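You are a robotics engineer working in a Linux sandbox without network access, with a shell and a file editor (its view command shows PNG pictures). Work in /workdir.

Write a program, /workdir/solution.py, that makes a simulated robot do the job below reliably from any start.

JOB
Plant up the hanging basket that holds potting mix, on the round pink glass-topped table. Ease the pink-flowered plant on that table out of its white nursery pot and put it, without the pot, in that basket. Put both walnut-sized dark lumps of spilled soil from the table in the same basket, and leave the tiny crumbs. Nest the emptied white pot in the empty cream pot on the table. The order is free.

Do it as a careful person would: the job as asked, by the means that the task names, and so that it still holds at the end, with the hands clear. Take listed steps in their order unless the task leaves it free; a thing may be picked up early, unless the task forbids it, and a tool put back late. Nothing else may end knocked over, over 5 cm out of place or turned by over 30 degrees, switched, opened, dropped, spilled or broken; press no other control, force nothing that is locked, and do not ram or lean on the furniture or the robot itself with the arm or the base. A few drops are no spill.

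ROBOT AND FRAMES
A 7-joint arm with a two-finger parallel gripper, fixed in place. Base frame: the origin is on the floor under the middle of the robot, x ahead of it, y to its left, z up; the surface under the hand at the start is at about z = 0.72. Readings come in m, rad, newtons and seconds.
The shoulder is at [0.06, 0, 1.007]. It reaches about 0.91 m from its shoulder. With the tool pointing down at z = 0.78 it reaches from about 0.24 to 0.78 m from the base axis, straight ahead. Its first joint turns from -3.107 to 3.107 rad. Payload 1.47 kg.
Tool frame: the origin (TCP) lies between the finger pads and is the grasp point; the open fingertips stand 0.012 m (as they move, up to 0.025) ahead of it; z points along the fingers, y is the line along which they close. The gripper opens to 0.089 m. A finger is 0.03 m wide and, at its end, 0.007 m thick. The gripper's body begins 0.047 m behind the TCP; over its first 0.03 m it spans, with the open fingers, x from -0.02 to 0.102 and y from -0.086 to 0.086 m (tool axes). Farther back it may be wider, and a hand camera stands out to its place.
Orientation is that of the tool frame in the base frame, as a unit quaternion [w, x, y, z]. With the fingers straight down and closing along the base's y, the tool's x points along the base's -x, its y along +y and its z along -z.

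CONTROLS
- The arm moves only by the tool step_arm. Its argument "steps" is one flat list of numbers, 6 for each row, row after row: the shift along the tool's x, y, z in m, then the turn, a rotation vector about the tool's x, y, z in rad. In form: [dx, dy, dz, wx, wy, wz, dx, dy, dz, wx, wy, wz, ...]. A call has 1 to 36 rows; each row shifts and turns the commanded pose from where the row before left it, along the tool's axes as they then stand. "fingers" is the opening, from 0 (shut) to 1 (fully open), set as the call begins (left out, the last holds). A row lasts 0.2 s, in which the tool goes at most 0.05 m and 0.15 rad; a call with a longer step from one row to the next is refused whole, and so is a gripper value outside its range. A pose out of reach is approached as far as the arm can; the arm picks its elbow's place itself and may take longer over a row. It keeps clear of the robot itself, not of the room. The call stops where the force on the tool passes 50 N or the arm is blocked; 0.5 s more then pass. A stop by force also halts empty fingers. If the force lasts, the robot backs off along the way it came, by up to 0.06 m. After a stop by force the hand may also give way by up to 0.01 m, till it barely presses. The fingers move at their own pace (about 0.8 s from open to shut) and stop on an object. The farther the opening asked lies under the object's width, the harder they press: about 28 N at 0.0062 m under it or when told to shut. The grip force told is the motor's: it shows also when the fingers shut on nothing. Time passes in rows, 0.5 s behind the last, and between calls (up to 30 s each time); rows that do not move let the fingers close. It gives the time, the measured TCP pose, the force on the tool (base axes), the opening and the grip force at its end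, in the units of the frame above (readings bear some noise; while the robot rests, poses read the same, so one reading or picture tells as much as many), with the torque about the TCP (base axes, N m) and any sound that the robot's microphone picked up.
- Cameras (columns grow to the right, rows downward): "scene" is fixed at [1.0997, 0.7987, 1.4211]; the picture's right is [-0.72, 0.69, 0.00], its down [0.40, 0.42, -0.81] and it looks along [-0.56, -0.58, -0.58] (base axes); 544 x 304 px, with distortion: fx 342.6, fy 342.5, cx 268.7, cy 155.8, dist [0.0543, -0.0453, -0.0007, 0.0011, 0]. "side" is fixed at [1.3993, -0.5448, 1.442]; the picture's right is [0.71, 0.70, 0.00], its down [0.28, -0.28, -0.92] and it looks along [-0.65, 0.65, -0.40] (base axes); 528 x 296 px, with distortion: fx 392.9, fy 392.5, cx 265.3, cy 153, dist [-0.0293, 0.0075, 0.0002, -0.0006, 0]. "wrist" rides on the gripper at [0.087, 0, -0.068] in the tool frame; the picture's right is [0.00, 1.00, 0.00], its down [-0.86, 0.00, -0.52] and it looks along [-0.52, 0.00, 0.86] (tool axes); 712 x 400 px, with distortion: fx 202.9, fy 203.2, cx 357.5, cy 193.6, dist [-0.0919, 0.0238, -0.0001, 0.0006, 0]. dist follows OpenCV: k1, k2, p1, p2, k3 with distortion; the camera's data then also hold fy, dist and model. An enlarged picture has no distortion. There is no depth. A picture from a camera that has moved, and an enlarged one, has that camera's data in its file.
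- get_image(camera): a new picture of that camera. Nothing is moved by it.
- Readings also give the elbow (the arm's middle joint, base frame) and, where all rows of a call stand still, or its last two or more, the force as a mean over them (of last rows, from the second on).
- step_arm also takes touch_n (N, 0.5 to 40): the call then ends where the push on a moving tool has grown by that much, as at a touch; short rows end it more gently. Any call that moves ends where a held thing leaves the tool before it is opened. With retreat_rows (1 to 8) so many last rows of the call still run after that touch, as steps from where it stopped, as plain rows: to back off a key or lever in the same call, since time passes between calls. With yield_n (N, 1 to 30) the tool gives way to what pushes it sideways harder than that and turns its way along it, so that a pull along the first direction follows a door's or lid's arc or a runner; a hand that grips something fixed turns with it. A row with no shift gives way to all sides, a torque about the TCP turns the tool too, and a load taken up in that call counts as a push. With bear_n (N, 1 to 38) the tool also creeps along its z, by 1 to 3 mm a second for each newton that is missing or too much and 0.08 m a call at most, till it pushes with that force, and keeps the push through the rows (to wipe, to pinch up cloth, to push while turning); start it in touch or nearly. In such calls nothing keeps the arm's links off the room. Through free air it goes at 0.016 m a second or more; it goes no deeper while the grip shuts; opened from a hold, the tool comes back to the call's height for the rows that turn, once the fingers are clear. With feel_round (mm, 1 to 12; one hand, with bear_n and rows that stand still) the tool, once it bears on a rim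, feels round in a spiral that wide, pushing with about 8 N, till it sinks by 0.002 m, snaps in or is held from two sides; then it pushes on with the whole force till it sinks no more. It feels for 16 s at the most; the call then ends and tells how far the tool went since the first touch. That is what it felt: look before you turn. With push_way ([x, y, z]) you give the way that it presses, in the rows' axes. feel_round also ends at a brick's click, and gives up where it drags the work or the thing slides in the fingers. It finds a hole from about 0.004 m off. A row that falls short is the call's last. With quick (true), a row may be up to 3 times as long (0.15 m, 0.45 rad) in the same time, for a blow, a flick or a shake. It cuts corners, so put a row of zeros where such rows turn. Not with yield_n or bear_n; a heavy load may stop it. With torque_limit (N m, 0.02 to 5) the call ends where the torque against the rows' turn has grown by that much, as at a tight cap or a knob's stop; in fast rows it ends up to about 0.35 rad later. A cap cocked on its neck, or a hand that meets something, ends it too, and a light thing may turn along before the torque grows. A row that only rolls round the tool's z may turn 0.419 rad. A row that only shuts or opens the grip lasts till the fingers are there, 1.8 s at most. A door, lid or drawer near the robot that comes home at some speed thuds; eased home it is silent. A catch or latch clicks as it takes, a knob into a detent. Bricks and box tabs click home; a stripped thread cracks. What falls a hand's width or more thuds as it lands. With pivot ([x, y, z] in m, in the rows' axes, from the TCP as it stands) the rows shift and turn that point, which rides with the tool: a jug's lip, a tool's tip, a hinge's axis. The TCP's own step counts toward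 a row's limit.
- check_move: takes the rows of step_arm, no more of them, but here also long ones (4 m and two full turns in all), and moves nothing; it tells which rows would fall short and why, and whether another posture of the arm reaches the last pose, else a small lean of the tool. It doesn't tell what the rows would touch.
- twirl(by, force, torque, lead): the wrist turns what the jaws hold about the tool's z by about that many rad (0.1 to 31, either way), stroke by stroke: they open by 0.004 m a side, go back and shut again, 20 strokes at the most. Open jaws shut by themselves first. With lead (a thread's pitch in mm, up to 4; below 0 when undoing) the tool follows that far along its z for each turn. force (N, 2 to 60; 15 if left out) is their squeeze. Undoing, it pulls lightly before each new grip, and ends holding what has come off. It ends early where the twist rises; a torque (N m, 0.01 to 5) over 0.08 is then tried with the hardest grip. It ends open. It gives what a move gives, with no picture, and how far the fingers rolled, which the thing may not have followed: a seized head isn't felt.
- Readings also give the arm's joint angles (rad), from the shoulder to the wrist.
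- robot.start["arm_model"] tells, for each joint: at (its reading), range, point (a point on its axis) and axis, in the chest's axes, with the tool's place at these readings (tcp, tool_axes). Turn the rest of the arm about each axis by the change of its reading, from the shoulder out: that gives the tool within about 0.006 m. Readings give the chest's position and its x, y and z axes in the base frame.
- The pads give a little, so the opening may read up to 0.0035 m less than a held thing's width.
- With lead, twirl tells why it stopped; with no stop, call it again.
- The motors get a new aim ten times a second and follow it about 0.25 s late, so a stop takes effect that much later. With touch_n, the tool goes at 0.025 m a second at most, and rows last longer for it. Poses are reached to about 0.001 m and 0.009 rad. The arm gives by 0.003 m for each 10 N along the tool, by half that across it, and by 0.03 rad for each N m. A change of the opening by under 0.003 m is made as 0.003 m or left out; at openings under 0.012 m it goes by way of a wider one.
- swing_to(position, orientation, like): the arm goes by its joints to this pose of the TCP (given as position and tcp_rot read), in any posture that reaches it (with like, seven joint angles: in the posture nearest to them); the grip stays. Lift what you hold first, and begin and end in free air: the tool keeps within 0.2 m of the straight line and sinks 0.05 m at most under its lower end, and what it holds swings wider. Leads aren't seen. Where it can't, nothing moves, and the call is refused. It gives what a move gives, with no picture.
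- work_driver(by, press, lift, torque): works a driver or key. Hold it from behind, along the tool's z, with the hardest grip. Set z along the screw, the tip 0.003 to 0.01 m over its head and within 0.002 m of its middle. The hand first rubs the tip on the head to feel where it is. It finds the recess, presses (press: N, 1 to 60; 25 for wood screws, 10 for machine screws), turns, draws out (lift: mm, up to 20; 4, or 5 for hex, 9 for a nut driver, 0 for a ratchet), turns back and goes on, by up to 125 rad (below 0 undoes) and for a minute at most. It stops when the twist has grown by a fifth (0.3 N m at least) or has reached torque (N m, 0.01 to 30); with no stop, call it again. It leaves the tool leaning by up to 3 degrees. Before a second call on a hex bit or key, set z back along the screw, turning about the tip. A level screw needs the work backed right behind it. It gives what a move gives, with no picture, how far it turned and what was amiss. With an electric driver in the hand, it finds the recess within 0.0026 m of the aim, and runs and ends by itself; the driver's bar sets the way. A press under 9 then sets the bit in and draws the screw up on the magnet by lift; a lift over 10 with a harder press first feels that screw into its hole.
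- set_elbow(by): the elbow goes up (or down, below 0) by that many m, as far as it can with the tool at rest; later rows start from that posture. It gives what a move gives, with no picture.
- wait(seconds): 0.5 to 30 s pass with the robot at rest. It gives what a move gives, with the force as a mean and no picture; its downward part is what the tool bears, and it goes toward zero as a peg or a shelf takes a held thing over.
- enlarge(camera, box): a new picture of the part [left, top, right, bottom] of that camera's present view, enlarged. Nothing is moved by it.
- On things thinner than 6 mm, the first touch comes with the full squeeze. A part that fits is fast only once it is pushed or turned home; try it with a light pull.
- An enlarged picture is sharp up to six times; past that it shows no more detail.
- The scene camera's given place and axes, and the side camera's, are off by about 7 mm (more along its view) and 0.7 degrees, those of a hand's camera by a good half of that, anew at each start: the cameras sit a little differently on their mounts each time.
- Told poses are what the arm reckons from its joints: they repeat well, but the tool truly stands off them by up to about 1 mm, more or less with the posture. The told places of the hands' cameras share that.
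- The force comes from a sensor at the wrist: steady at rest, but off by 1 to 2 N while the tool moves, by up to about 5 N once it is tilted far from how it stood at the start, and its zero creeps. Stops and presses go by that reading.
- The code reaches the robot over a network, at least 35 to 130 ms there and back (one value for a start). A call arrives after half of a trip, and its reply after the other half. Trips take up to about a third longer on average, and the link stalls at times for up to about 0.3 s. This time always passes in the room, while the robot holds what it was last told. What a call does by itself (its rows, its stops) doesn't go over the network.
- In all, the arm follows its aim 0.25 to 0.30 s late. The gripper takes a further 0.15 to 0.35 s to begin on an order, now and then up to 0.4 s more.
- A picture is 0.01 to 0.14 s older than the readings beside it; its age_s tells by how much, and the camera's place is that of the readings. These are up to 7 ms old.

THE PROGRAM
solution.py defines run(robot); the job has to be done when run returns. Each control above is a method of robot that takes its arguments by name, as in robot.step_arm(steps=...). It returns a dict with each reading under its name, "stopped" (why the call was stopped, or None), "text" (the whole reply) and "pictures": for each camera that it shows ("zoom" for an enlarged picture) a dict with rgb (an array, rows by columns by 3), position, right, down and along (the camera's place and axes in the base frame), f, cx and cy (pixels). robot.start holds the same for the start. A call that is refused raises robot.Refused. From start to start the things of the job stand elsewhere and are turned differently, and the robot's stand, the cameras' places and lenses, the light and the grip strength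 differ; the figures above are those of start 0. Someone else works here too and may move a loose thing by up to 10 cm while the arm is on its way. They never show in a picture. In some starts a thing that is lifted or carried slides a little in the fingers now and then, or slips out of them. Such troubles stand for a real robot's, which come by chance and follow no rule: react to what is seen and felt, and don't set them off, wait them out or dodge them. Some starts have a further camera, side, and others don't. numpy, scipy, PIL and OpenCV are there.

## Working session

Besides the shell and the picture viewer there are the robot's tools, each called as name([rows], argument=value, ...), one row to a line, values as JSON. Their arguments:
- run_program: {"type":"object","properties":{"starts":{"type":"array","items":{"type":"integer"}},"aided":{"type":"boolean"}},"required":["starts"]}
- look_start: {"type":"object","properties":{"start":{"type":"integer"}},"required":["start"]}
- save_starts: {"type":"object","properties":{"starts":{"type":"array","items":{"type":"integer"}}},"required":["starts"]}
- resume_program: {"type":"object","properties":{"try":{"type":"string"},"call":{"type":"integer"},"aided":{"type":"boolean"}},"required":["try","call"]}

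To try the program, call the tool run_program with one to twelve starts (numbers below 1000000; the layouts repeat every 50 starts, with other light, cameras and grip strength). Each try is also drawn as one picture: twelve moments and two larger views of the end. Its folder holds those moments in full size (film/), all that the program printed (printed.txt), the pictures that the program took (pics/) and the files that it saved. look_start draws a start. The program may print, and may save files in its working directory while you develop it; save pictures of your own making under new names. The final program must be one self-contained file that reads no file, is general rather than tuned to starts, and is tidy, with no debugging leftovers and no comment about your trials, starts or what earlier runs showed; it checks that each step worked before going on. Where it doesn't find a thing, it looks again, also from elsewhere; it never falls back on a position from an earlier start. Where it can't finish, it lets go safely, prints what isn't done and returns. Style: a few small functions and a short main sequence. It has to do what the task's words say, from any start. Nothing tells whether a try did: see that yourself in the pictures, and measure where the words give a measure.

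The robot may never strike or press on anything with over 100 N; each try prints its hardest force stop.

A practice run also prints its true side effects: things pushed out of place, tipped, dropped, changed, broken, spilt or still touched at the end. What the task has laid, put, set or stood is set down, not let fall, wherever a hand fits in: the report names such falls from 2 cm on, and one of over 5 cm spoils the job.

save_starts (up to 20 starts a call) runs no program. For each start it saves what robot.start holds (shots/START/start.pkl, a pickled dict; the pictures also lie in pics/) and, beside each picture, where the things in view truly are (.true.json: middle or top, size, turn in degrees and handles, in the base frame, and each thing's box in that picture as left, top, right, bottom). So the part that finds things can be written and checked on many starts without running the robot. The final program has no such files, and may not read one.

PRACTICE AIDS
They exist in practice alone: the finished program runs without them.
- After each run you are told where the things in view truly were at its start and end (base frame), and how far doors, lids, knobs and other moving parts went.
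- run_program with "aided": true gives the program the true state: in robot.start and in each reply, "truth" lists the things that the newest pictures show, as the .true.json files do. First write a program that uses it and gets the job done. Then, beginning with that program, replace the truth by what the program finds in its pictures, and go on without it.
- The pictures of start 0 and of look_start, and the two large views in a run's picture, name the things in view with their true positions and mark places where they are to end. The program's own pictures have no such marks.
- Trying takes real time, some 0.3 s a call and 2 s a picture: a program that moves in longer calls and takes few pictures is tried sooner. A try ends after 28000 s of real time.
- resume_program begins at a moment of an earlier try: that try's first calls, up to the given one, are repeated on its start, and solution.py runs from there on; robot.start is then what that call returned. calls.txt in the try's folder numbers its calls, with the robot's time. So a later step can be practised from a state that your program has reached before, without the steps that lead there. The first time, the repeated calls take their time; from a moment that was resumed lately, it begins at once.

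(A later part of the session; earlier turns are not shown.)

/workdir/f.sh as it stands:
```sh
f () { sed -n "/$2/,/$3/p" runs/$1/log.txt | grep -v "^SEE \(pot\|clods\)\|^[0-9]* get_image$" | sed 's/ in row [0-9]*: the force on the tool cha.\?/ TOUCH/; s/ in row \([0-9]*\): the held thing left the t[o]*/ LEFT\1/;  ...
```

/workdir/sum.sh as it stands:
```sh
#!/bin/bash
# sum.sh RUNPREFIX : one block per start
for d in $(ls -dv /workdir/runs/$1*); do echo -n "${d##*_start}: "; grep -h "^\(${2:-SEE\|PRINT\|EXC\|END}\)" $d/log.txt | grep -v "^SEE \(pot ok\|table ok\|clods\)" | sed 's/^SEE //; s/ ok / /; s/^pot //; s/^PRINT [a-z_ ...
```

run_program(starts=[78,79,80,81,82,83,84,85,86,87], aided=true)

```text
start 78: the program ran to its end; ended at 489 s after 262 calls; force stops 0; side effects: none; picture: runs/127_start78/film.png
truly, at the start (base frame, m): pink calibrachoa plant middle [0.413, 0.229, 0.776], turned -45.0 degrees; planted hanging basket middle [0.679, 0.45, 0.798], turned -35.0 degrees; soil clod middle [0.568, 0.027, 0.736], turned -107.0 degrees; soil clod middle [0.543, 0.2, 0.732], turned 24.0 degrees; pink calibrachoa nursery pot middle [0.413, 0.229, 0.781], turned -165.0 degrees; spare nursery pot middle [0.707, 0.128, 0.781], turned -45.0 degrees; pink calibrachoa shoots middle [0.411, 0.292, 0.901], turned to 0.2 degrees (shut 0.0, open -50.0); pink calibrachoa shoots middle [0.343, 0.237, 0.874], turned to 0.2 degrees (shut 0.0, open -50.0); pink calibrachoa shoots middle [0.473, 0.225, 0.904], turned to 0.1 degrees (shut 0.0, open -50.0); plant label middle [0.417, 0.444, 0.89], turned 51.0 degrees; plant food jar lid middle [0.395, 0.464, 0.88], turned -39.0 degrees; pink calibrachoa shoots middle [0.419, 0.167, 0.896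], turned to 0.1 degrees (shut 0.0, open -50.0); plant food jar middle [0.395, 0.464, 0.803], turned -39.0 degrees
truly, at the end (base frame, m): pink calibrachoa plant middle [0.718, 0.53, 0.842], turned -68.0 degrees; planted hanging basket middle [0.682, 0.454, 0.798], turned -35.0 degrees; soil clod middle [0.606, 0.483, 0.796], turned -167.0 degrees; soil clod middle [0.613, 0.429, 0.817], turned 69.0 degrees; pink calibrachoa nursery pot middle [0.706, 0.128, 0.818], turned 174.0 degrees; spare nursery pot middle [0.706, 0.128, 0.781], turned -42.0 degrees; plant label middle [0.417, 0.444, 0.89], turned 51.0 degrees; plant food jar lid middle [0.395, 0.464, 0.88], turned -39.0 degrees; pink calibrachoa shoots middle [0.699, 0.486, 0.967], turned to -0.2 degrees (shut 0.0, open -50.0); pink calibrachoa shoots middle [0.66, 0.576, 0.941], turned to -5.3 degrees (shut 0.0, open -50.0); plant food jar middle [0.395, 0.464, 0.803], turned -39.0 degrees; pink calibrachoa shoots middle [0.772, 0.518, 0.972], turned to 0.4 degrees (shut 0.0, open -50.0); pink calibrachoa shoots middle [0.741, 0.604, 0.959], turned to 0.8 degrees (shut 0.0, open -50.0); basket hanger cord middle [0.498, 0.462, 0.723]; basket hanger hook middle [0.481, 0.545, 0.723], turned 15.0 degrees; soil crumb middle [0.336, 0.343, 0.725], turned -45.0 degrees
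truly, parts that move: pink calibrachoa shoots turns from 0 (shut) to -50 (open) degrees: 0.2 at the start, 0.2 to 0.2 on the way, 0.2 at the end; pink calibrachoa shoots turns from 0 (shut) to -50 (open) degrees: 0.2 at the start, 0.2 to 0.2 on the way, 0.2 at the end; pink calibrachoa shoots turns from 0 (shut) to -50 (open) degrees: 0.1 at the start, 0.1 to 0.1 on the way, 0.1 at the end; pink calibrachoa shoots turns from 0 (shut) to -50 (open) degrees: 0.1 at the start, 0.1 to 0.1 on the way, 0.1 at the end; pink calibrachoa shoots turns from 0 (shut) to -50 (open) degrees: -9.3 at the start, -9.3 to -9.3 on the way, -9.3 at the end; pink calibrachoa shoots turns from 0 (shut) to -50 (open) degrees: 0.1 at the start, 0.1 to 0.1 on the way, 0.1 at the end; pink calibrachoa shoots turns from 0 (shut) to -50 (open) degrees: 0.2 at the start, 0.2 to 0.2 on the way, 0.2 at the end; pink calibrachoa shoots turns from 0 (shut) to -50 (open) degrees: 0.2 at the start, 0.2 to 0.2 on the way, 0.2 at the end

start 79: the program ran to its end; ended at 391 s after 219 calls; force stops 0; side effects: none; picture: runs/127_start79/film.png
truly, at the start (base frame, m): pink calibrachoa plant middle [0.342, 0.228, 0.776], turned -45.0 degrees; planted hanging basket middle [0.608, 0.45, 0.798], turned -35.0 degrees; soil clod middle [0.389, 0.051, 0.737], turned 52.0 degrees; soil clod middle [0.47, 0.159, 0.732], turned -7.0 degrees; pink calibrachoa nursery pot middle [0.342, 0.229, 0.781], turned -165.0 degrees; spare nursery pot middle [0.636, 0.128, 0.781], turned -45.0 degrees; pink calibrachoa shoots middle [0.403, 0.225, 0.904], turned to 0.1 degrees (shut 0.0, open -50.0); pink calibrachoa shoots middle [0.348, 0.167, 0.896], turned to 0.1 degrees (shut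 0.0, open -50.0); pink calibrachoa shoots middle [0.341, 0.292, 0.901], turned to 0.2 degrees (shut 0.0, open -50.0); pink calibrachoa shoots middle [0.272, 0.237, 0.874], turned to 0.2 degrees (shut 0.0, open -50.0); plant label middle [0.346, 0.444, 0.89], turned 51.0 degrees; plant food jar lid middle [0.324, 0.464, 0.88], turned -39.0 degrees; plant food jar middle [0.324, 0.464, 0.803], turned -39.0 degrees
truly, at the end (base frame, m): pink calibrachoa plant middle [0.642, 0.534, 0.84], turned -61.0 degrees; planted hanging basket middle [0.608, 0.45, 0.798], turned -35.0 degrees; soil clod middle [0.533, 0.475, 0.798], turned 154.0 degrees; soil clod middle [0.536, 0.431, 0.814], turned -12.0 degrees; pink calibrachoa nursery pot middle [0.633, 0.125, 0.817], turned 172.0 degrees; spare nursery pot middle [0.633, 0.125, 0.781], turned -42.0 degrees; pink calibrachoa shoots middle [0.656, 0.503, 0.971], turned to -0.4 degrees (shut 0.0, open -50.0); pink calibrachoa shoots middle [0.6, 0.585, 0.942], turned to -1.4 degrees (shut 0.0, open -50.0); plant label middle [0.346, 0.444, 0.89], turned 51.0 degrees; plant food jar lid middle [0.324, 0.464, 0.88], turned -39.0 degrees; pink calibrachoa shoots middle [0.725, 0.541, 0.954], turned to 0.5 degrees (shut 0.0, open -50.0); pink calibrachoa shoots middle [0.683, 0.622, 0.941], turned to 1.1 degrees (shut 0.0, open -50.0); plant food jar middle [0.324, 0.464, 0.803], turned -39.0 degrees; basket hanger cord middle [0.427, 0.462, 0.723]; basket hanger hook middle [0.41, 0.545, 0.723], turned 15.0 degrees; soil crumb middle [0.311, 0.29, 0.725], turned -45.0 degrees
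truly, parts that move: pink calibrachoa shoots turns from 0 (shut) to -50 (open) degrees: 0.1 at the start, 0.1 to 0.1 on the way, 0.1 at the end; pink calibrachoa shoots turns from 0 (shut) to -50 (open) degrees: 0.1 at the start, 0.1 to 0.1 on the way, 0.1 at the end; pink calibrachoa shoots turns from 0 (shut) to -50 (open) degrees: 0.2 at the start, 0.2 to 0.2 on the way, 0.2 at the end; pink calibrachoa shoots turns from 0 (shut) to -50 (open) degrees: 0.2 at the start, 0.2 to 0.2 on the way, 0.2 at the end; pink calibrachoa shoots turns from 0 (shut) to -50 (open) degrees: -9.2 at the start, -9.2 to -9.2 on the way, -9.2 at the end; pink calibrachoa shoots turns from 0 (shut) to -50 (open) degrees: 0.2 at the start, 0.2 to 0.2 on the way, 0.2 at the end; pink calibrachoa shoots turns from 0 (shut) to -50 (open) degrees: 0.1 at the start, 0.1 to 0.1 on the way, 0.1 at the end; pink calibrachoa shoots turns from 0 (shut) to -50 (open) degrees: 0.2 at the start, 0.2 to 0.2 on the way, 0.2 at the end

start 80: the program ran to its end; ended at 451 s after 246 calls; force stops 0; side effects: none; picture: runs/127_start80/film.png
truly, at the start (base frame, m): pink calibrachoa plant middle [0.378, 0.193, 0.776], turned -45.0 degrees; planted hanging basket middle [0.643, 0.415, 0.798], turned -35.0 degrees; soil clod middle [0.532, 0.004, 0.736], turned -105.0 degrees; soil clod middle [0.491, 0.096, 0.732], turned -75.0 degrees; pink calibrachoa nursery pot middle [0.378, 0.193, 0.781], turned -165.0 degrees; spare nursery pot middle [0.672, 0.092, 0.781], turned -45.0 degrees; pink calibrachoa shoots middle [0.383, 0.132, 0.896], turned to 0.1 degrees (shut 0.0, open -50.0); pink calibrachoa shoots middle [0.438, 0.189, 0.904], turned to 0.1 degrees (shut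 0.0, open -50.0); pink calibrachoa shoots middle [0.307, 0.202, 0.874], turned to 0.2 degrees (shut 0.0, open -50.0); pink calibrachoa shoots middle [0.376, 0.256, 0.901], turned to 0.2 degrees (shut 0.0, open -50.0)
truly, at the end (base frame, m): pink calibrachoa plant middle [0.687, 0.493, 0.843], turned -62.0 degrees; planted hanging basket middle [0.644, 0.415, 0.798], turned -35.0 degrees; soil clod middle [0.563, 0.434, 0.796], turned -31.0 degrees; soil clod middle [0.579, 0.415, 0.805], turned 21.0 degrees; pink calibrachoa nursery pot middle [0.67, 0.09, 0.818], turned 174.0 degrees; spare nursery pot middle [0.67, 0.09, 0.781], turned -43.0 degrees; pink calibrachoa shoots middle [0.687, 0.466, 0.974], turned to -0.6 degrees (shut 0.0, open -50.0); pink calibrachoa shoots middle [0.636, 0.548, 0.94], turned to -3.2 degrees (shut 0.0, open -50.0); plant label middle [0.382, 0.409, 0.89], turned 51.0 degrees; plant food jar lid middle [0.36, 0.428, 0.88], turned -39.0 degrees; pink calibrachoa shoots middle [0.757, 0.502, 0.964], turned to 0.7 degrees (shut 0.0, open -50.0); pink calibrachoa shoots middle [0.718, 0.583, 0.945], turned to 0.9 degrees (shut 0.0, open -50.0); plant food jar middle [0.36, 0.428, 0.803], turned -39.0 degrees; basket hanger cord middle [0.462, 0.427, 0.723]; basket hanger hook middle [0.445, 0.509, 0.723], turned 15.0 degrees; soil crumb middle [0.346, 0.255, 0.725], turned -46.0 degrees
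truly, parts that move: pink calibrachoa shoots turns from 0 (shut) to -50 (open) degrees: 0.1 at the start, 0.1 to 0.1 on the way, 0.1 at the end; pink calibrachoa shoots turns from 0 (shut) to -50 (open) degrees: 0.1 at the start, 0.1 to 0.1 on the way, 0.1 at the end; pink calibrachoa shoots turns from 0 (shut) to -50 (open) degrees: 0.2 at the start, 0.2 to 0.2 on the way, 0.2 at the end; pink calibrachoa shoots turns from 0 (shut) to -50 (open) degrees: 0.2 at the start, 0.2 to 0.2 on the way, 0.2 at the end; pink calibrachoa shoots turns from 0 (shut) to -50 (open) degrees: -8.8 at the start, -8.8 to -8.8 on the way, -8.8 at the end; pink calibrachoa shoots turns from 0 (shut) to -50 (open) degrees: 0.2 at the start, 0.2 to 0.2 on the way, 0.2 at the end; pink calibrachoa shoots turns from 0 (shut) to -50 (open) degrees: 0.1 at the start, 0.1 to 0.1 on the way, 0.1 at the end; pink calibrachoa shoots turns from 0 (shut) to -50 (open) degrees: 0.2 at the start, 0.2 to 0.2 on the way, 0.2 at the end

start 81: the program ran to its end; ended at 451 s after 246 calls; force stops 0; side effects: none; picture: runs/127_start81/film.png
truly, at the start (base frame, m): pink calibrachoa plant middle [0.413, 0.228, 0.776], turned -45.0 degrees; planted hanging basket middle [0.679, 0.45, 0.798], turned -35.0 degrees; soil clod middle [0.417, 0.072, 0.737], turned 52.0 degrees; soil clod middle [0.562, 0.168, 0.732], turned -128.0 degrees; pink calibrachoa nursery pot middle [0.413, 0.228, 0.781], turned -165.0 degrees; spare nursery pot middle [0.707, 0.127, 0.781], turned -45.0 degrees; pink calibrachoa shoots middle [0.419, 0.167, 0.896], turned to 0.1 degrees (shut 0.0, open -50.0); pink calibrachoa shoots middle [0.474, 0.225, 0.904], turned to 0.1 degrees (shut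 0.0, open -50.0)
truly, at the end (base frame, m): pink calibrachoa plant middle [0.716, 0.537, 0.843], turned -68.0 degrees; planted hanging basket middle [0.679, 0.45, 0.798], turned -35.0 degrees; soil clod middle [0.622, 0.442, 0.815], turned 136.0 degrees; soil clod middle [0.607, 0.48, 0.795], turned -78.0 degrees; pink calibrachoa nursery pot middle [0.707, 0.127, 0.818], turned 174.0 degrees; spare nursery pot middle [0.706, 0.127, 0.781], turned -43.0 degrees; plant label middle [0.417, 0.444, 0.89], turned 51.0 degrees; plant food jar lid middle [0.395, 0.464, 0.88], turned -39.0 degrees; pink calibrachoa shoots middle [0.699, 0.49, 0.969], turned to -0.3 degrees (shut 0.0, open -50.0); pink calibrachoa shoots middle [0.661, 0.58, 0.944], turned to -6.2 degrees (shut 0.0, open -50.0); plant food jar middle [0.395, 0.464, 0.803], turned -39.0 degrees; pink calibrachoa shoots middle [0.772, 0.522, 0.972], turned to 0.5 degrees (shut 0.0, open -50.0); pink calibrachoa shoots middle [0.741, 0.608, 0.961], turned to 0.6 degrees (shut 0.0, open -50.0); basket hanger cord middle [0.498, 0.462, 0.723]; basket hanger hook middle [0.481, 0.545, 0.723], turned 15.0 degrees; soil crumb middle [0.382, 0.29, 0.725], turned -45.0 degrees
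truly, parts that move: pink calibrachoa shoots turns from 0 (shut) to -50 (open) degrees: 0.1 at the start, -0.2 to 0.1 on the way, -0.2 at the end; pink calibrachoa shoots turns from 0 (shut) to -50 (open) degrees: 0.1 at the start, 0.1 to 0.1 on the way, 0.1 at the end; pink calibrachoa shoots turns from 0 (shut) to -50 (open) degrees: 0.2 at the start, 0.2 to 0.2 on the way, 0.2 at the end; pink calibrachoa shoots turns from 0 (shut) to -50 (open) degrees: 0.2 at the start, 0.2 to 0.2 on the way, 0.2 at the end; pink calibrachoa shoots turns from 0 (shut) to -50 (open) degrees: 0.2 at the start, 0.2 to 0.2 on the way, 0.2 at the end; pink calibrachoa shoots turns from 0 (shut) to -50 (open) degrees: 0.2 at the start, 0.2 to 0.2 on the way, 0.2 at the end; pink calibrachoa shoots turns from 0 (shut) to -50 (open) degrees: 1.5 at the start, -8.7 to 1.5 on the way, -8.7 at the end; pink calibrachoa shoots turns from 0 (shut) to -50 (open) degrees: 0.2 at the start, 0.2 to 0.2 on the way, 0.2 at the end

start 82: the program ran to its end; ended at 407 s after 220 calls; force stops 0; side effects: none; picture: runs/127_start82/film.png
truly, at the start (base frame, m): pink calibrachoa plant middle [0.413, 0.158, 0.776], turned -45.0 degrees; planted hanging basket middle [0.679, 0.379, 0.798], turned -35.0 degrees; soil clod middle [0.461, -0.002, 0.736], turned 84.0 degrees; soil clod middle [0.616, -0.016, 0.732], turned -16.0 degrees; pink calibrachoa nursery pot middle [0.413, 0.158, 0.781], turned -165.0 degrees; spare nursery pot middle [0.707, 0.057, 0.781], turned -45.0 degrees; pink calibrachoa shoots middle [0.412, 0.221, 0.901], turned to 0.2 degrees (shut 0.0, open -50.0); plant label middle [0.417, 0.374, 0.89], turned 51.0 degrees; plant food jar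 lid middle [0.395, 0.393, 0.88], turned -39.0 degrees; pink calibrachoa shoots middle [0.343, 0.167, 0.874], turned to 0.2 degrees (shut 0.0, open -50.0); pink calibrachoa shoots middle [0.473, 0.154, 0.904], turned to 0.1 degrees (shut 0.0, open -50.0); pink calibrachoa shoots middle [0.419, 0.096, 0.896], turned to 0.1 degrees (shut 0.0, open -50.0); plant food jar middle [0.395, 0.393, 0.803], turned -39.0 degrees
truly, at the end (base frame, m): pink calibrachoa plant middle [0.721, 0.451, 0.838], turned -70.0 degrees; planted hanging basket middle [0.679, 0.38, 0.798], turned -35.0 degrees; soil clod middle [0.607, 0.384, 0.806], turned 161.0 degrees; soil clod middle [0.6, 0.407, 0.795], turned 125.0 degrees; pink calibrachoa nursery pot middle [0.706, 0.054, 0.818], turned 171.0 degrees; spare nursery pot middle [0.706, 0.054, 0.781], turned -44.0 degrees; pink calibrachoa shoots middle [0.71, 0.418, 0.968], turned to -0.4 degrees (shut 0.0, open -50.0); plant label middle [0.417, 0.374, 0.89], turned 51.0 degrees; pink calibrachoa shoots middle [0.674, 0.507, 0.937], turned to -5.3 degrees (shut 0.0, open -50.0); plant food jar lid middle [0.395, 0.393, 0.88], turned -39.0 degrees; pink calibrachoa shoots middle [0.785, 0.446, 0.964], turned to 0.6 degrees (shut 0.0, open -50.0); pink calibrachoa shoots middle [0.757, 0.532, 0.947], turned to 0.9 degrees (shut 0.0, open -50.0); plant food jar middle [0.395, 0.393, 0.803], turned -39.0 degrees; basket hanger cord middle [0.498, 0.392, 0.723]; basket hanger hook middle [0.481, 0.474, 0.723], turned 15.0 degrees; soil crumb middle [0.382, 0.219, 0.725], turned -45.0 degrees
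truly, parts that move: pink calibrachoa shoots turns from 0 (shut) to -50 (open) degrees: 0.2 at the start, 0.2 to 0.2 on the way, 0.2 at the end; pink calibrachoa shoots turns from 0 (shut) to -50 (open) degrees: 0.2 at the start, 0.2 to 0.2 on the way, 0.2 at the end; pink calibrachoa shoots turns from 0 (shut) to -50 (open) degrees: 0.1 at the start, 0.1 to 0.1 on the way, 0.1 at the end; pink calibrachoa shoots turns from 0 (shut) to -50 (open) degrees: 0.1 at the start, -6.9 to 0.1 on the way, -6.9 at the end; pink calibrachoa shoots turns from 0 (shut) to -50 (open) degrees: 0.3 at the start, 0.3 to 0.3 on the way, 0.3 at the end; pink calibrachoa shoots turns from 0 (shut) to -50 (open) degrees: -9.6 at the start, -9.6 to -9.6 on the way, -9.6 at the end; pink calibrachoa shoots turns from 0 (shut) to -50 (open) degrees: 0.1 at the start, -0.2 to 0.1 on the way, -0.2 at the end; pink calibrachoa shoots turns from 0 (shut) to -50 (open) degrees: 0.2 at the start, 0.2 to 0.2 on the way, 0.2 at the end

start 83: the program ran to its end; ended at 742 s after 447 calls; force stops 0; side effects: soil clod on the floor; picture: runs/127_start83/film.png
truly, at the start (base frame, m): pink calibrachoa plant middle [0.378, 0.193, 0.776], turned -45.0 degrees; planted hanging basket middle [0.643, 0.415, 0.798], turned -35.0 degrees; soil clod middle [0.609, 0.022, 0.736], turned -41.0 degrees; soil clod middle [0.47, 0.102, 0.732], turned 151.0 degrees; pink calibrachoa nursery pot middle [0.378, 0.193, 0.781], turned -165.0 degrees; spare nursery pot middle [0.672, 0.092, 0.781], turned -45.0 degrees; pink calibrachoa shoots middle [0.376, 0.256, 0.901], turned to 0.2 degrees (shut 0.0, open -50.0); pink calibrachoa shoots middle [0.307, 0.202, 0.874], turned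 to 0.2 degrees (shut 0.0, open -50.0); plant label middle [0.382, 0.409, 0.89], turned 51.0 degrees; plant food jar lid middle [0.36, 0.428, 0.88], turned -39.0 degrees; pink calibrachoa shoots middle [0.383, 0.132, 0.896], turned to 0.1 degrees (shut 0.0, open -50.0); pink calibrachoa shoots middle [0.438, 0.189, 0.904], turned to 0.1 degrees (shut 0.0, open -50.0); plant food jar middle [0.36, 0.428, 0.803], turned -39.0 degrees
truly, at the end (base frame, m): pink calibrachoa plant middle [0.678, 0.489, 0.846], turned -75.0 degrees; planted hanging basket middle [0.643, 0.415, 0.798], turned -35.0 degrees; soil clod middle [0.288, -0.554, 0.012], turned -55.0 degrees; soil clod middle [0.565, 0.451, 0.794], turned -147.0 degrees; pink calibrachoa nursery pot middle [0.668, 0.09, 0.818], turned 173.0 degrees; spare nursery pot middle [0.668, 0.09, 0.781], turned -42.0 degrees; plant food jar lid middle [0.36, 0.428, 0.88], turned -39.0 degrees; plant label middle [0.382, 0.409, 0.89], turned 51.0 degrees; plant food jar middle [0.36, 0.428, 0.803], turned -39.0 degrees; soil crumb middle [0.3, 0.307, 0.725], turned -45.0 degrees; soil crumb middle [0.287, 0.244, 0.724], turned -45.0 degrees; soil crumb middle [0.305, 0.203, 0.725], turned -45.0 degrees; soil crumb middle [0.346, 0.255, 0.725], turned -46.0 degrees
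truly, parts that move: pink calibrachoa shoots turns from 0 (shut) to -50 (open) degrees: 0.2 at the start, 0.2 to 0.2 on the way, 0.2 at the end; pink calibrachoa shoots turns from 0 (shut) to -50 (open) degrees: 0.2 at the start, 0.2 to 0.2 on the way, 0.2 at the end; pink calibrachoa shoots turns from 0 (shut) to -50 (open) degrees: 0.1 at the start, 0.1 to 0.1 on the way, 0.1 at the end; pink calibrachoa shoots turns from 0 (shut) to -50 (open) degrees: 0.1 at the start, 0.1 to 0.1 on the way, 0.1 at the end; pink calibrachoa shoots turns from 0 (shut) to -50 (open) degrees: -9.3 at the start, -9.3 to -9.3 on the way, -9.3 at the end; pink calibrachoa shoots turns from 0 (shut) to -50 (open) degrees: 0.2 at the start, 0.2 to 0.2 on the way, 0.2 at the end; pink calibrachoa shoots turns from 0 (shut) to -50 (open) degrees: 0.1 at the start, 0.1 to 0.1 on the way, 0.1 at the end; pink calibrachoa shoots turns from 0 (shut) to -50 (open) degrees: 0.2 at the start, 0.2 to 0.2 on the way, 0.2 at the end

start 84: the program ran to its end; ended at 419 s after 228 calls; force stops 0; side effects: soil clod broken; picture: runs/127_start84/film.png
truly, at the start (base frame, m): pink calibrachoa plant middle [0.449, 0.193, 0.776], turned -45.0 degrees; planted hanging basket middle [0.714, 0.415, 0.798], turned -35.0 degrees; soil clod middle [0.559, 0.05, 0.736], turned 139.0 degrees; soil clod middle [0.59, 0.123, 0.732], turned 10.0 degrees; pink calibrachoa nursery pot middle [0.448, 0.193, 0.781], turned -165.0 degrees; spare nursery pot middle [0.742, 0.092, 0.781], turned -45.0 degrees; pink calibrachoa shoots middle [0.454, 0.132, 0.896], turned to 0.1 degrees (shut 0.0, open -50.0); pink calibrachoa shoots middle [0.509, 0.189, 0.904], turned to 0.1 degrees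 (shut 0.0, open -50.0); pink calibrachoa shoots middle [0.378, 0.202, 0.874], turned to 0.2 degrees (shut 0.0, open -50.0); pink calibrachoa shoots middle [0.447, 0.256, 0.901], turned to 0.2 degrees (shut 0.0, open -50.0)
truly, at the end (base frame, m): pink calibrachoa plant middle [0.757, 0.488, 0.84], turned -66.0 degrees; planted hanging basket middle [0.714, 0.415, 0.798], turned -35.0 degrees; soil clod middle [0.639, 0.446, 0.8], turned 142.0 degrees; soil clod middle [0.631, 0.42, 0.809], turned 3.0 degrees; pink calibrachoa nursery pot middle [0.74, 0.091, 0.818], turned 174.0 degrees; spare nursery pot middle [0.74, 0.091, 0.781], turned -42.0 degrees; plant label middle [0.452, 0.409, 0.89], turned 51.0 degrees; plant food jar lid middle [0.43, 0.428, 0.88], turned -39.0 degrees; pink calibrachoa shoots middle [0.744, 0.457, 0.971], turned to -0.6 degrees (shut 0.0, open -50.0); pink calibrachoa shoots middle [0.703, 0.542, 0.936], turned to -5.0 degrees (shut 0.0, open -50.0); plant food jar middle [0.43, 0.428, 0.803], turned -39.0 degrees; pink calibrachoa shoots middle [0.817, 0.489, 0.968], turned to 0.5 degrees (shut 0.0, open -50.0); pink calibrachoa shoots middle [0.784, 0.573, 0.948], turned to 0.6 degrees (shut 0.0, open -50.0); basket hanger cord middle [0.533, 0.427, 0.723]; basket hanger hook middle [0.516, 0.51, 0.723], turned 15.0 degrees; soil crumb middle [0.417, 0.255, 0.725], turned -45.0 degrees
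truly, parts that move: pink calibrachoa shoots turns from 0 (shut) to -50 (open) degrees: 0.1 at the start, 0.1 to 0.1 on the way, 0.1 at the end; pink calibrachoa shoots turns from 0 (shut) to -50 (open) degrees: 0.1 at the start, 0.1 to 0.1 on the way, 0.1 at the end; pink calibrachoa shoots turns from 0 (shut) to -50 (open) degrees: 0.2 at the start, 0.2 to 0.2 on the way, 0.2 at the end; pink calibrachoa shoots turns from 0 (shut) to -50 (open) degrees: 0.2 at the start, 0.2 to 0.2 on the way, 0.2 at the end; pink calibrachoa shoots turns from 0 (shut) to -50 (open) degrees: -9.5 at the start, -9.5 to -9.5 on the way, -9.5 at the end; pink calibrachoa shoots turns from 0 (shut) to -50 (open) degrees: 0.2 at the start, 0.2 to 0.2 on the way, 0.2 at the end; pink calibrachoa shoots turns from 0 (shut) to -50 (open) degrees: 0.1 at the start, 0.1 to 0.1 on the way, 0.1 at the end; pink calibrachoa shoots turns from 0 (shut) to -50 (open) degrees: 0.2 at the start, 0.2 to 0.2 on the way, 0.2 at the end

start 85: the program ran to its end; ended at 427 s after 219 calls; force stops 0; side effects: none; picture: runs/127_start85/film.png
truly, at the start (base frame, m): pink calibrachoa plant middle [0.378, 0.264, 0.776], turned -45.0 degrees; planted hanging basket middle [0.643, 0.485, 0.798], turned -35.0 degrees; soil clod middle [0.456, 0.144, 0.736], turned -145.0 degrees; soil clod middle [0.558, 0.068, 0.732], turned 134.0 degrees; pink calibrachoa nursery pot middle [0.378, 0.264, 0.781], turned -165.0 degrees; spare nursery pot middle [0.672, 0.163, 0.781], turned -45.0 degrees; pink calibrachoa shoots middle [0.376, 0.327, 0.901], turned to 0.2 degrees (shut 0.0, open -50.0); pink calibrachoa shoots middle [0.307, 0.273, 0.874], turned to 0.2 degrees (shut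 0.0, open -50.0); pink calibrachoa shoots middle [0.438, 0.26, 0.904], turned to 0.1 degrees (shut 0.0, open -50.0); pink calibrachoa shoots middle [0.383, 0.202, 0.896], turned to 0.1 degrees (shut 0.0, open -50.0); plant label middle [0.382, 0.48, 0.89], turned 51.0 degrees; plant food jar lid middle [0.36, 0.499, 0.88], turned -39.0 degrees; plant food jar middle [0.36, 0.499, 0.803], turned -39.0 degrees
truly, at the end (base frame, m): pink calibrachoa plant middle [0.677, 0.572, 0.841], turned -62.0 degrees; planted hanging basket middle [0.643, 0.486, 0.798], turned -35.0 degrees; soil clod middle [0.58, 0.494, 0.809], turned 34.0 degrees; soil clod middle [0.563, 0.521, 0.792], turned -16.0 degrees; pink calibrachoa nursery pot middle [0.669, 0.161, 0.817], turned 173.0 degrees; spare nursery pot middle [0.669, 0.161, 0.781], turned -44.0 degrees; plant label middle [0.382, 0.48, 0.89], turned 51.0 degrees; plant food jar lid middle [0.36, 0.499, 0.88], turned -39.0 degrees; pink calibrachoa shoots middle [0.671, 0.527, 0.968], turned to -0.4 degrees (shut 0.0, open -50.0); pink calibrachoa shoots middle [0.619, 0.613, 0.94], turned to -1.9 degrees (shut 0.0, open -50.0); plant food jar middle [0.36, 0.499, 0.803], turned -39.0 degrees; pink calibrachoa shoots middle [0.741, 0.566, 0.967], turned to 0.6 degrees (shut 0.0, open -50.0); pink calibrachoa shoots middle [0.701, 0.648, 0.956], turned to 0.9 degrees (shut 0.0, open -50.0); basket hanger cord middle [0.462, 0.498, 0.723]; basket hanger hook middle [0.445, 0.58, 0.723], turned 15.0 degrees; soil crumb middle [0.304, 0.411, 0.724], turned -45.0 degrees
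truly, parts that move: pink calibrachoa shoots turns from 0 (shut) to -50 (open) degrees: 0.2 at the start, 0.2 to 0.2 on the way, 0.2 at the end; pink calibrachoa shoots turns from 0 (shut) to -50 (open) degrees: 0.2 at the start, 0.2 to 0.2 on the way, 0.2 at the end; pink calibrachoa shoots turns from 0 (shut) to -50 (open) degrees: 0.1 at the start, 0.1 to 0.1 on the way, 0.1 at the end; pink calibrachoa shoots turns from 0 (shut) to -50 (open) degrees: 0.1 at the start, 0.1 to 0.1 on the way, 0.1 at the end; pink calibrachoa shoots turns from 0 (shut) to -50 (open) degrees: 0.2 at the start, 0.2 to 0.2 on the way, 0.2 at the end; pink calibrachoa shoots turns from 0 (shut) to -50 (open) degrees: 0.2 at the start, 0.2 to 0.2 on the way, 0.2 at the end; pink calibrachoa shoots turns from 0 (shut) to -50 (open) degrees: 1.1 at the start, -8.4 to 1.1 on the way, -8.4 at the end; pink calibrachoa shoots turns from 0 (shut) to -50 (open) degrees: 0.2 at the start, 0.2 to 0.2 on the way, 0.2 at the end

start 86: the program ran to its end; ended at 403 s after 218 calls; force stops 0; side effects: none; picture: runs/127_start86/film.png
truly, at the start (base frame, m): planted hanging basket middle [0.643, 0.415, 0.798], turned -35.0 degrees; soil clod middle [0.404, 0.049, 0.736], turned -166.0 degrees; soil clod middle [0.546, 0.142, 0.732], turned -136.0 degrees; pink calibrachoa nursery pot middle [0.378, 0.193, 0.781], turned -165.0 degrees; spare nursery pot middle [0.672, 0.092, 0.781], turned -45.0 degrees; pink calibrachoa shoots middle [0.383, 0.132, 0.896], turned to 0.1 degrees (shut 0.0, open -50.0); pink calibrachoa shoots middle [0.438, 0.189, 0.904], turned to 0.1 degrees (shut 0.0, open -50.0); pink calibrachoa shoots middle [0.307, 0.202, 0.874],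 turned to 0.2 degrees (shut 0.0, open -50.0); pink calibrachoa shoots middle [0.376, 0.256, 0.901], turned to 0.2 degrees (shut 0.0, open -50.0)
truly, at the end (base frame, m): pink calibrachoa plant middle [0.685, 0.494, 0.844], turned -64.0 degrees; planted hanging basket middle [0.643, 0.415, 0.798], turned -35.0 degrees; soil clod middle [0.566, 0.398, 0.818], turned -100.0 degrees; soil clod middle [0.573, 0.434, 0.789], turned 66.0 degrees; pink calibrachoa nursery pot middle [0.668, 0.09, 0.817], turned 166.0 degrees; spare nursery pot middle [0.668, 0.09, 0.781], turned -45.0 degrees; pink calibrachoa shoots middle [0.675, 0.462, 0.974], turned to -0.5 degrees (shut 0.0, open -50.0); pink calibrachoa shoots middle [0.629, 0.546, 0.94], turned to -5.0 degrees (shut 0.0, open -50.0); plant label middle [0.382, 0.409, 0.89], turned 51.0 degrees; plant food jar lid middle [0.36, 0.428, 0.88], turned -39.0 degrees; pink calibrachoa shoots middle [0.746, 0.498, 0.971], turned to 0.6 degrees (shut 0.0, open -50.0); pink calibrachoa shoots middle [0.708, 0.58, 0.951], turned to 0.9 degrees (shut 0.0, open -50.0); plant food jar middle [0.36, 0.428, 0.803], turned -39.0 degrees; basket hanger cord middle [0.462, 0.427, 0.723]; basket hanger hook middle [0.445, 0.509, 0.723], turned 15.0 degrees; soil crumb middle [0.346, 0.254, 0.725], turned -46.0 degrees
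truly, parts that move: pink calibrachoa shoots turns from 0 (shut) to -50 (open) degrees: 0.1 at the start, 0.1 to 0.1 on the way, 0.1 at the end; pink calibrachoa shoots turns from 0 (shut) to -50 (open) degrees: 0.1 at the start, 0.1 to 0.1 on the way, 0.1 at the end; pink calibrachoa shoots turns from 0 (shut) to -50 (open) degrees: 0.2 at the start, 0.2 to 0.2 on the way, 0.2 at the end; pink calibrachoa shoots turns from 0 (shut) to -50 (open) degrees: 0.2 at the start, 0.2 to 0.2 on the way, 0.2 at the end; pink calibrachoa shoots turns from 0 (shut) to -50 (open) degrees: -9.3 at the start, -9.3 to -9.3 on the way, -9.3 at the end; pink calibrachoa shoots turns from 0 (shut) to -50 (open) degrees: 0.2 at the start, 0.2 to 0.2 on the way, 0.2 at the end; pink calibrachoa shoots turns from 0 (shut) to -50 (open) degrees: 0.1 at the start, 0.1 to 0.1 on the way, 0.1 at the end; pink calibrachoa shoots turns from 0 (shut) to -50 (open) degrees: 0.2 at the start, 0.2 to 0.2 on the way, 0.2 at the end

start 87: the program ran to its end; ended at 446 s after 244 calls; force stops 0; side effects: none; picture: runs/127_start87/film.png
truly, at the start (base frame, m): pink calibrachoa plant middle [0.281, 0.354, 0.776], turned 0.0 degrees; planted hanging basket middle [0.312, 0.698, 0.798], turned 10.0 degrees; soil clod middle [0.501, 0.286, 0.738], turned -172.0 degrees; soil clod middle [0.5, 0.398, 0.732], turned -9.0 degrees; pink calibrachoa nursery pot middle [0.281, 0.354, 0.781], turned -120.0 degrees; spare nursery pot middle [0.56, 0.49, 0.781], turned 0.0 degrees; pink calibrachoa shoots middle [0.328, 0.314, 0.896], turned to 0.1 degrees (shut 0.0, open -50.0); pink calibrachoa shoots middle [0.326, 0.394, 0.904], turned to 0.1 degrees (shut 0.0,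 open -50.0); pink calibrachoa shoots middle [0.225, 0.31, 0.874], turned to 0.2 degrees (shut 0.0, open -50.0); pink calibrachoa shoots middle [0.235, 0.397, 0.901], turned to 0.2 degrees (shut 0.0, open -50.0); plant label middle [0.131, 0.509, 0.89], turned 96.0 degrees
truly, at the end (base frame, m): pink calibrachoa plant middle [0.301, 0.785, 0.84], turned -34.0 degrees; planted hanging basket middle [0.311, 0.701, 0.798], turned 13.0 degrees; soil clod middle [0.244, 0.667, 0.797], turned -157.0 degrees; soil clod middle [0.26, 0.643, 0.808], turned -6.0 degrees; pink calibrachoa nursery pot middle [0.516, 0.349, 0.781], turned -156.0 degrees; spare nursery pot middle [0.563, 0.585, 0.781], turned -1.0 degrees; pink calibrachoa shoots middle [0.311, 0.746, 0.968], turned to -0.4 degrees (shut 0.0, open -50.0); pink calibrachoa shoots middle [0.229, 0.798, 0.938], turned to -4.4 degrees (shut 0.0, open -50.0); plant label middle [0.131, 0.509, 0.89], turned 96.0 degrees; plant food jar lid middle [0.102, 0.507, 0.88], turned 6.0 degrees; pink calibrachoa shoots middle [0.355, 0.812, 0.968], turned to 0.5 degrees (shut 0.0, open -50.0); pink calibrachoa shoots middle [0.282, 0.867, 0.952], turned to 0.8 degrees (shut 0.0, open -50.0); plant food jar middle [0.102, 0.507, 0.803], turned 6.0 degrees; basket hanger cord middle [0.175, 0.579, 0.723]; basket hanger hook middle [0.105, 0.625, 0.723], turned 60.0 degrees
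truly, parts that move: pink calibrachoa shoots turns from 0 (shut) to -50 (open) degrees: 0.1 at the start, 0.1 to 0.1 on the way, 0.1 at the end; pink calibrachoa shoots turns from 0 (shut) to -50 (open) degrees: 0.1 at the start, 0.1 to 0.1 on the way, 0.1 at the end; pink calibrachoa shoots turns from 0 (shut) to -50 (open) degrees: 0.2 at the start, 0.2 to 0.2 on the way, 0.2 at the end; pink calibrachoa shoots turns from 0 (shut) to -50 (open) degrees: 0.2 at the start, 0.2 to 0.2 on the way, 0.2 at the end; pink calibrachoa shoots turns from 0 (shut) to -50 (open) degrees: -7.2 at the start, -7.2 to -7.2 on the way, -7.2 at the end; pink calibrachoa shoots turns from 0 (shut) to -50 (open) degrees: 0.2 at the start, 0.2 to 0.2 on the way, 0.2 at the end; pink calibrachoa shoots turns from 0 (shut) to -50 (open) degrees: 0.1 at the start, 0.1 to 0.1 on the way, 0.1 at the end; pink calibrachoa shoots turns from 0 (shut) to -50 (open) degrees: 0.2 at the start, 0.2 to 0.2 on the way, 0.2 at the end
```

```bash
cd /workdir; ./sum.sh 127 'PRINT\|EXC\|END\|SEE gap'; python3 tl.py 127
```

```text
78: gap 3 carry_clod|!something is in the hand's way|!it slipped out of the fingers|END tilt 6 [0.   0.11 0.99]
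79: gap 0 grasp_clod|gap 1 carry_clod|END tilt 18 [0.2  0.23 0.95]
80: !the lump is no longer there|gap 4 grasp_clod|gap 4 carry_clod|END tilt 16 [0.11 0.25 0.96]
81: !the lump is no longer there|END tilt 6 [0.01 0.1  0.99]
82: END tilt 12 [0.08 0.19 0.98]
83: !it slipped out of the fingers|!it slipped out of the fingers|!no lump is to be seen there from above|!no lump is to be seen there from above|!no lump is to be seen there from above|!no lump is to be seen there from above|!no lump is to be seen there from above|!no lump is to be seen there from above|!no lump is to be seen there from above|!no lump is to be seen there from above|!no lump is to be seen there from above|!no lump is to be seen there from above|!no lump is to be seen there from above|!no lump is to be seen there from above|!no lump is to be seen there from above|PRINT not done: both lumps of soil in the basket|END tilt 8 [-0.12 -0.07  0.99]
84: gap 0 grasp_clod|gap -0 carry_clod|END tilt 13 [0.03 0.21 0.98]
85: END tilt 8 [0.06 0.12 0.99]
86: END tilt 12 [0.03 0.21 0.98]
87: gap 1 grasp_clod|gap 4 carry_clod|!there is no room for the hand|!there is no room for the hand|!there is no room for the hand|!there is no room for the hand|!there is no room for the hand|PRINT not done: the white pot in the cream pot|END tilt 9 [-0.05  0.15  0.99]
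 127/78 F 9 tcp852  93,  7,840 t14 -36 |  88,  5,842 t10 -13 |  89,  7,843 t11   - |  84,  4,842 t 6   - => fwd 6 left 3
 127/79 F 7 tcp856  91, 12,840 t14 -23 |  87, 10,843 t12   - |  88, 13,843 t13   - |  88,  8,842 t15   - => fwd 17 left -5
 127/80 F 7 tcp856  92,  5,845 t15 -22 |  89,  3,845 t14 -13 |  90,  5,845 t16   - |  89,  1,845 t14   - => fwd 16 left 1
 127/81 F10 tcp852  95, 10,839 t 7 -19 |  95,  7,844 t 7   - |  96, 11,844 t 8   - |  94,  9,843 t 6   - => fwd 5 left 2
 127/82 F 7 tcp854  91,  5,838 t18 -30 |  88,  4,841 t16 -17 |  87,  5,840 t16 -11 |  83,  4,840 t12   - => fwd 12 left 2
 127/83 F10 tcp858  94,  8,843 t 5 -15 |  92,  7,850 t 6   - |  92,  7,850 t 6   - |  92,  7,850 t 6   - => fwd -7 left 4
 127/84 F 7 tcp853  89,  2,838 t15 -25 |  85,  3,841 t13 -14 |  86,  3,840 t14   - |  86,  3,840 t14   - => fwd 11 left 5
 127/85 F 9 tcp855  96,  8,840 t12 -29 |  94,  9,842 t 9 -15 |  96, 10,842 t11 -12 |  93,  6,841 t 8   - => fwd 8 left -0
 127/86 F10 tcp853  92,  6,836 t19 -34 |  90,  3,843 t14 -16 |  91,  5,843 t14 -12 |  89,  3,844 t12   - => fwd 11 left 4
 127/87 F 8 tcp855  90,  5,840 t12 -22 |  90,  5,840 t12 -12 |  87,  4,843 t10   - |  87,  4,843 t10   - => fwd 9 left 2
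```

```bash
cd /workdir; . ./f.sh; f 127_start83 "PHASE grasp_clod" "no lump" 95 130 | grep -v "^way\|F-\?0,-\?0,-\?0 w88"
```

```text
PHASE grasp_clod
37 (586 116 1070) F-0,0,0 w89.0/0 
38 (587 116 1070) F-0,0,0 w89.0/0 
39 (587 116 1070) F-0,0,0 w89.0/0 
SEE cl49 47x53 a3
42 (577 -20 1070) F-1,-0,-0 w89.0/0 
43 (578 -19 1070) F-0,0,0 w62.1/0 
44 (596 14 807) F-0,0,0 w62.1/0 
45 (596 14 808) F-0,0,0 w62.1/0 
47 (608 27 749) F0,0,0 w62.1/0 
48 (608 27 749) F0,0,0 w52.8/0 
49 (608 26 749) F-0,0,1 w45.1/12  cl49(606 24 736 t1 y-42)
SEE g40.7:45.1/12
PHASE carry_clod
50 (608 27 755) F-0,0,0 w45.1/13  cl49(606 24 742 t1 y-42)
51 (576 57 861) F-0,0,1 w40.3/0 LEFT5 cl49(788 -230 38 t103 y141) heard=thud
52 (576 57 861) F-0,0,0 w40.3/0  cl49(293 -562 16 t150 y-60)
53 (576 57 861) F-0,0,0 w55.0/0  cl49(288 -554 12 t142 y-55)
PRINT gather_clod: it slipped out of the fingers
PHASE stand_clear
54 (555 25 997) F-0,0,0 w55.0/0 
55 (556 24 1069) F0,0,-0 w55.0/0 
56 (583 129 1069) F0,0,-0 w55.0/0 
57 (583 128 1071) F0,0,0 w89.0/0 
58 (583 128 1071) F-0,0,0 w89.0/0 
60 (450 393 1069) F-0,0,0 w89.0/0 
61 (451 391 1071) F-0,0,0 w89.0/0 
62 (451 392 1070) F-0,0,1 w89.0/0 
PHASE grasp_clod
64 (557 132 1070) F-0,0,0 w89.0/0 
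65 (557 132 1070) F-0,0,0 w89.0/0 
66 (557 132 1070) F-0,0,0 w89.0/0 
SEE cl41 40x44 a6
69 (424 -36 1069) F-0,0,0 w89.0/0 
70 (426 -35 1071) F-0,0,0 w62.1/0 
71 (457 64 789) F0,0,1 w62.1/0 
72 (457 64 789) F0,0,1 w62.1/0 
74 (471 106 749) F0,0,1 w62.1/0 
75 (471 106 749) F0,0,1 w44.8/0 
76 (472 107 750) F0,1,4 w34.9/4  cl41(469 100 733 t1 y159)
SEE g32.8:34.9/4
PHASE carry_clod
77 (471 106 754) F-0,0,1 w32.6/0 LEFT1
78 (471 106 754) F0,0,1 w32.6/0 
79 (471 106 754) F-0,0,1 w48.0/0 
PRINT gather_clod: it slipped out of the fingers
PHASE stand_clear
80 (437 7 849) F-0,1,1 w48.0/0 
81 (437 8 1070) F0,0,1 w48.0/0 
82 (584 127 1070) F-0,0,0 w48.0/0 
83 (582 130 1070) F-0,0,0 w89.0/0 
84 (582 129 1070) F-0,0,0 w89.0/0 
86 (450 392 1069) F0,0,1 w89.0/0 
87 (450 392 1071) F-0,-0,1 w89.0/0 
88 (450 392 1071) F-0,0,0 w89.0/0 
PHASE grasp_clod
90 (525 98 1070) F-0,0,1 w89.0/0 
91 (526 98 1070) F-0,0,1 w89.0/0 
92 (526 98 1071) F-0,0,1 w89.0/0 
SEE cl41 40x44 a14
95 (467 -28 1070) F0,0,1 w89.0/0 
96 (468 -27 1070) F-0,0,1 w62.1/0 
97 (467 62 795) F0,0,1 w62.1/0 
98 (467 61 796) F0,0,1 w62.1/0 
100 (469 101 749) F0,0,1 w62.1/0 
101 (469 101 750) F0,0,1 w44.8/0 
102 (469 101 750) F0,0,2 w38.1/11 
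SEE g32.9:38.1/11
PHASE carry_clod
103 (468 101 755) F-0,0,1 w38.1/12  cl41(468 99 738 t0 y161)
104 (559 448 880) F-0,-0,0 w38.1/11  cl41(570 440 868 t40 y-135)
105 (559 448 821) F0,-0,1 w38.1/11 TOUCHcl41(571 440 810 t40 y-135)
106 (560 448 822) F0,-0,1 w38.1/11 
107 (560 448 818) F0,0,1 w38.1/11 TOUCH cl41(571 440 806 t40 y-135)
108 (560 448 818) F0,0,1 w38.1/11 
109 (560 448 817) F0,-0,2 w47.7/0  cl41(568 450 796 t74 y-145)
110 (558 449 921) F-0,0,1 w48.0/0  cl41(567 451 796 t77 y-145)
111 (515 414 1068) F-0,0,1 w48.0/0 
112 (583 127 1070) F-0,0,1 w48.0/0 
113 (583 130 1070) F-0,0,1 w89.0/0 
114 (583 130 1070) F-0,0,1 w89.0/0 
116 (450 392 1070) F0,0,1 w89.0/0 
117 (450 392 1071) F-1,-0,1 w89.0/0 
118 (450 392 1071) F-0,0,1 w89.0/0 
120 (590 297 1070) F0,0,0 w89.0/0 
121 (590 297 1070) F0,0,1 w89.0/0 
```

```bash
cd /workdir; . ./f.sh; f 127_start84 "PHASE grasp_clod" "PHASE grasp_potted" 95 130 | grep -v "^way\|F-\?0,-\?0,-\?0 w88"
```

```text
PHASE grasp_clod
SEE cl49 46x53 a-6
43 (579 35 1070) F0,-0,0 w62.0/0 
44 (563 47 807) F-0,-0,0 w62.0/0 
45 (563 47 808) F-0,0,0 w62.0/0 
47 (558 53 748) F0,0,0 w62.0/0 
48 (558 53 748) F0,0,0 w44.9/0 
49 (558 53 749) F-1,-0,2 w35.3/11  cl49(560 51 737 t3 y136)
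SEE g33.2:35.3/11
PHASE carry_clod
50 (558 53 754) F0,-0,-0 w35.3/8  cl49(560 51 741 t4 y136)
51 (632 451 882) F-0,0,-0 w35.3/7  cl49(638 450 870 t11 y147)
52 (633 450 824) F-0,-0,0 w35.3/7 TOUCHcl49(639 449 812 t11 y147)
53 (633 450 824) F-0,-1,0 w35.3/7 
54 (634 450 818) F-0,-0,1 w35.3/7 TOUCH cl49(639 449 806 t11 y147)
55 (634 450 818) F-0,-1,0 w35.3/7 
56 (632 451 817) F-0,-1,0 w45.5/0  cl49(637 447 805 t19 y143)
57 (632 451 919) F-0,0,-0 w45.5/0 
58 (537 383 1071) F-0,0,0 w45.5/0 
59 (649 125 1069) F-0,0,-0 w45.5/0 
PHASE grasp_clod
SEE cl41 41x45 a10
SEE gap 0 grasp_clod
73 (640 146 1071) F-1,-0,0 w62.0/0 
74 (606 130 807) F-0,0,0 w62.0/0 
75 (607 130 808) F-0,0,-0 w62.0/0 
77 (590 124 749) F-0,0,0 w62.0/0 
78 (590 123 749) F0,-0,-0 w43.9/0 
79 (590 124 749) F0,0,0 w34.3/6 
SEE g31.8:34.3/6
PHASE carry_clod
SEE gap -0 carry_clod
80 (624 153 780) F-0,0,-0 w34.3/7  cl41(623 153 764 t0 y11)
81 (623 392 881) F-0,0,0 w34.3/7  cl41(627 394 865 t17 y1)
82 (624 392 846) F0,0,0 w34.3/6 TOUCHcl41(628 394 829 t17 y1)
83 (624 393 845) F0,0,-0 w34.3/7 
84 (624 393 842) F0,-0,1 w34.3/7 TOUCH cl41(628 394 826 t16 y1)
85 (624 393 843) F0,-0,0 w34.3/7 
86 (624 392 843) F-0,1,0 w44.6/0  cl41(634 402 821 t21 y7)
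87 (624 394 920) F-0,-0,0 w44.6/0  cl41(633 405 821 t29 y4)
88 (558 352 1069) F-0,0,-0 w44.6/0  cl41(630 419 814 t67 y3)
89 (648 126 1070) F0,0,0 w44.6/0 
PHASE grasp_potted
```

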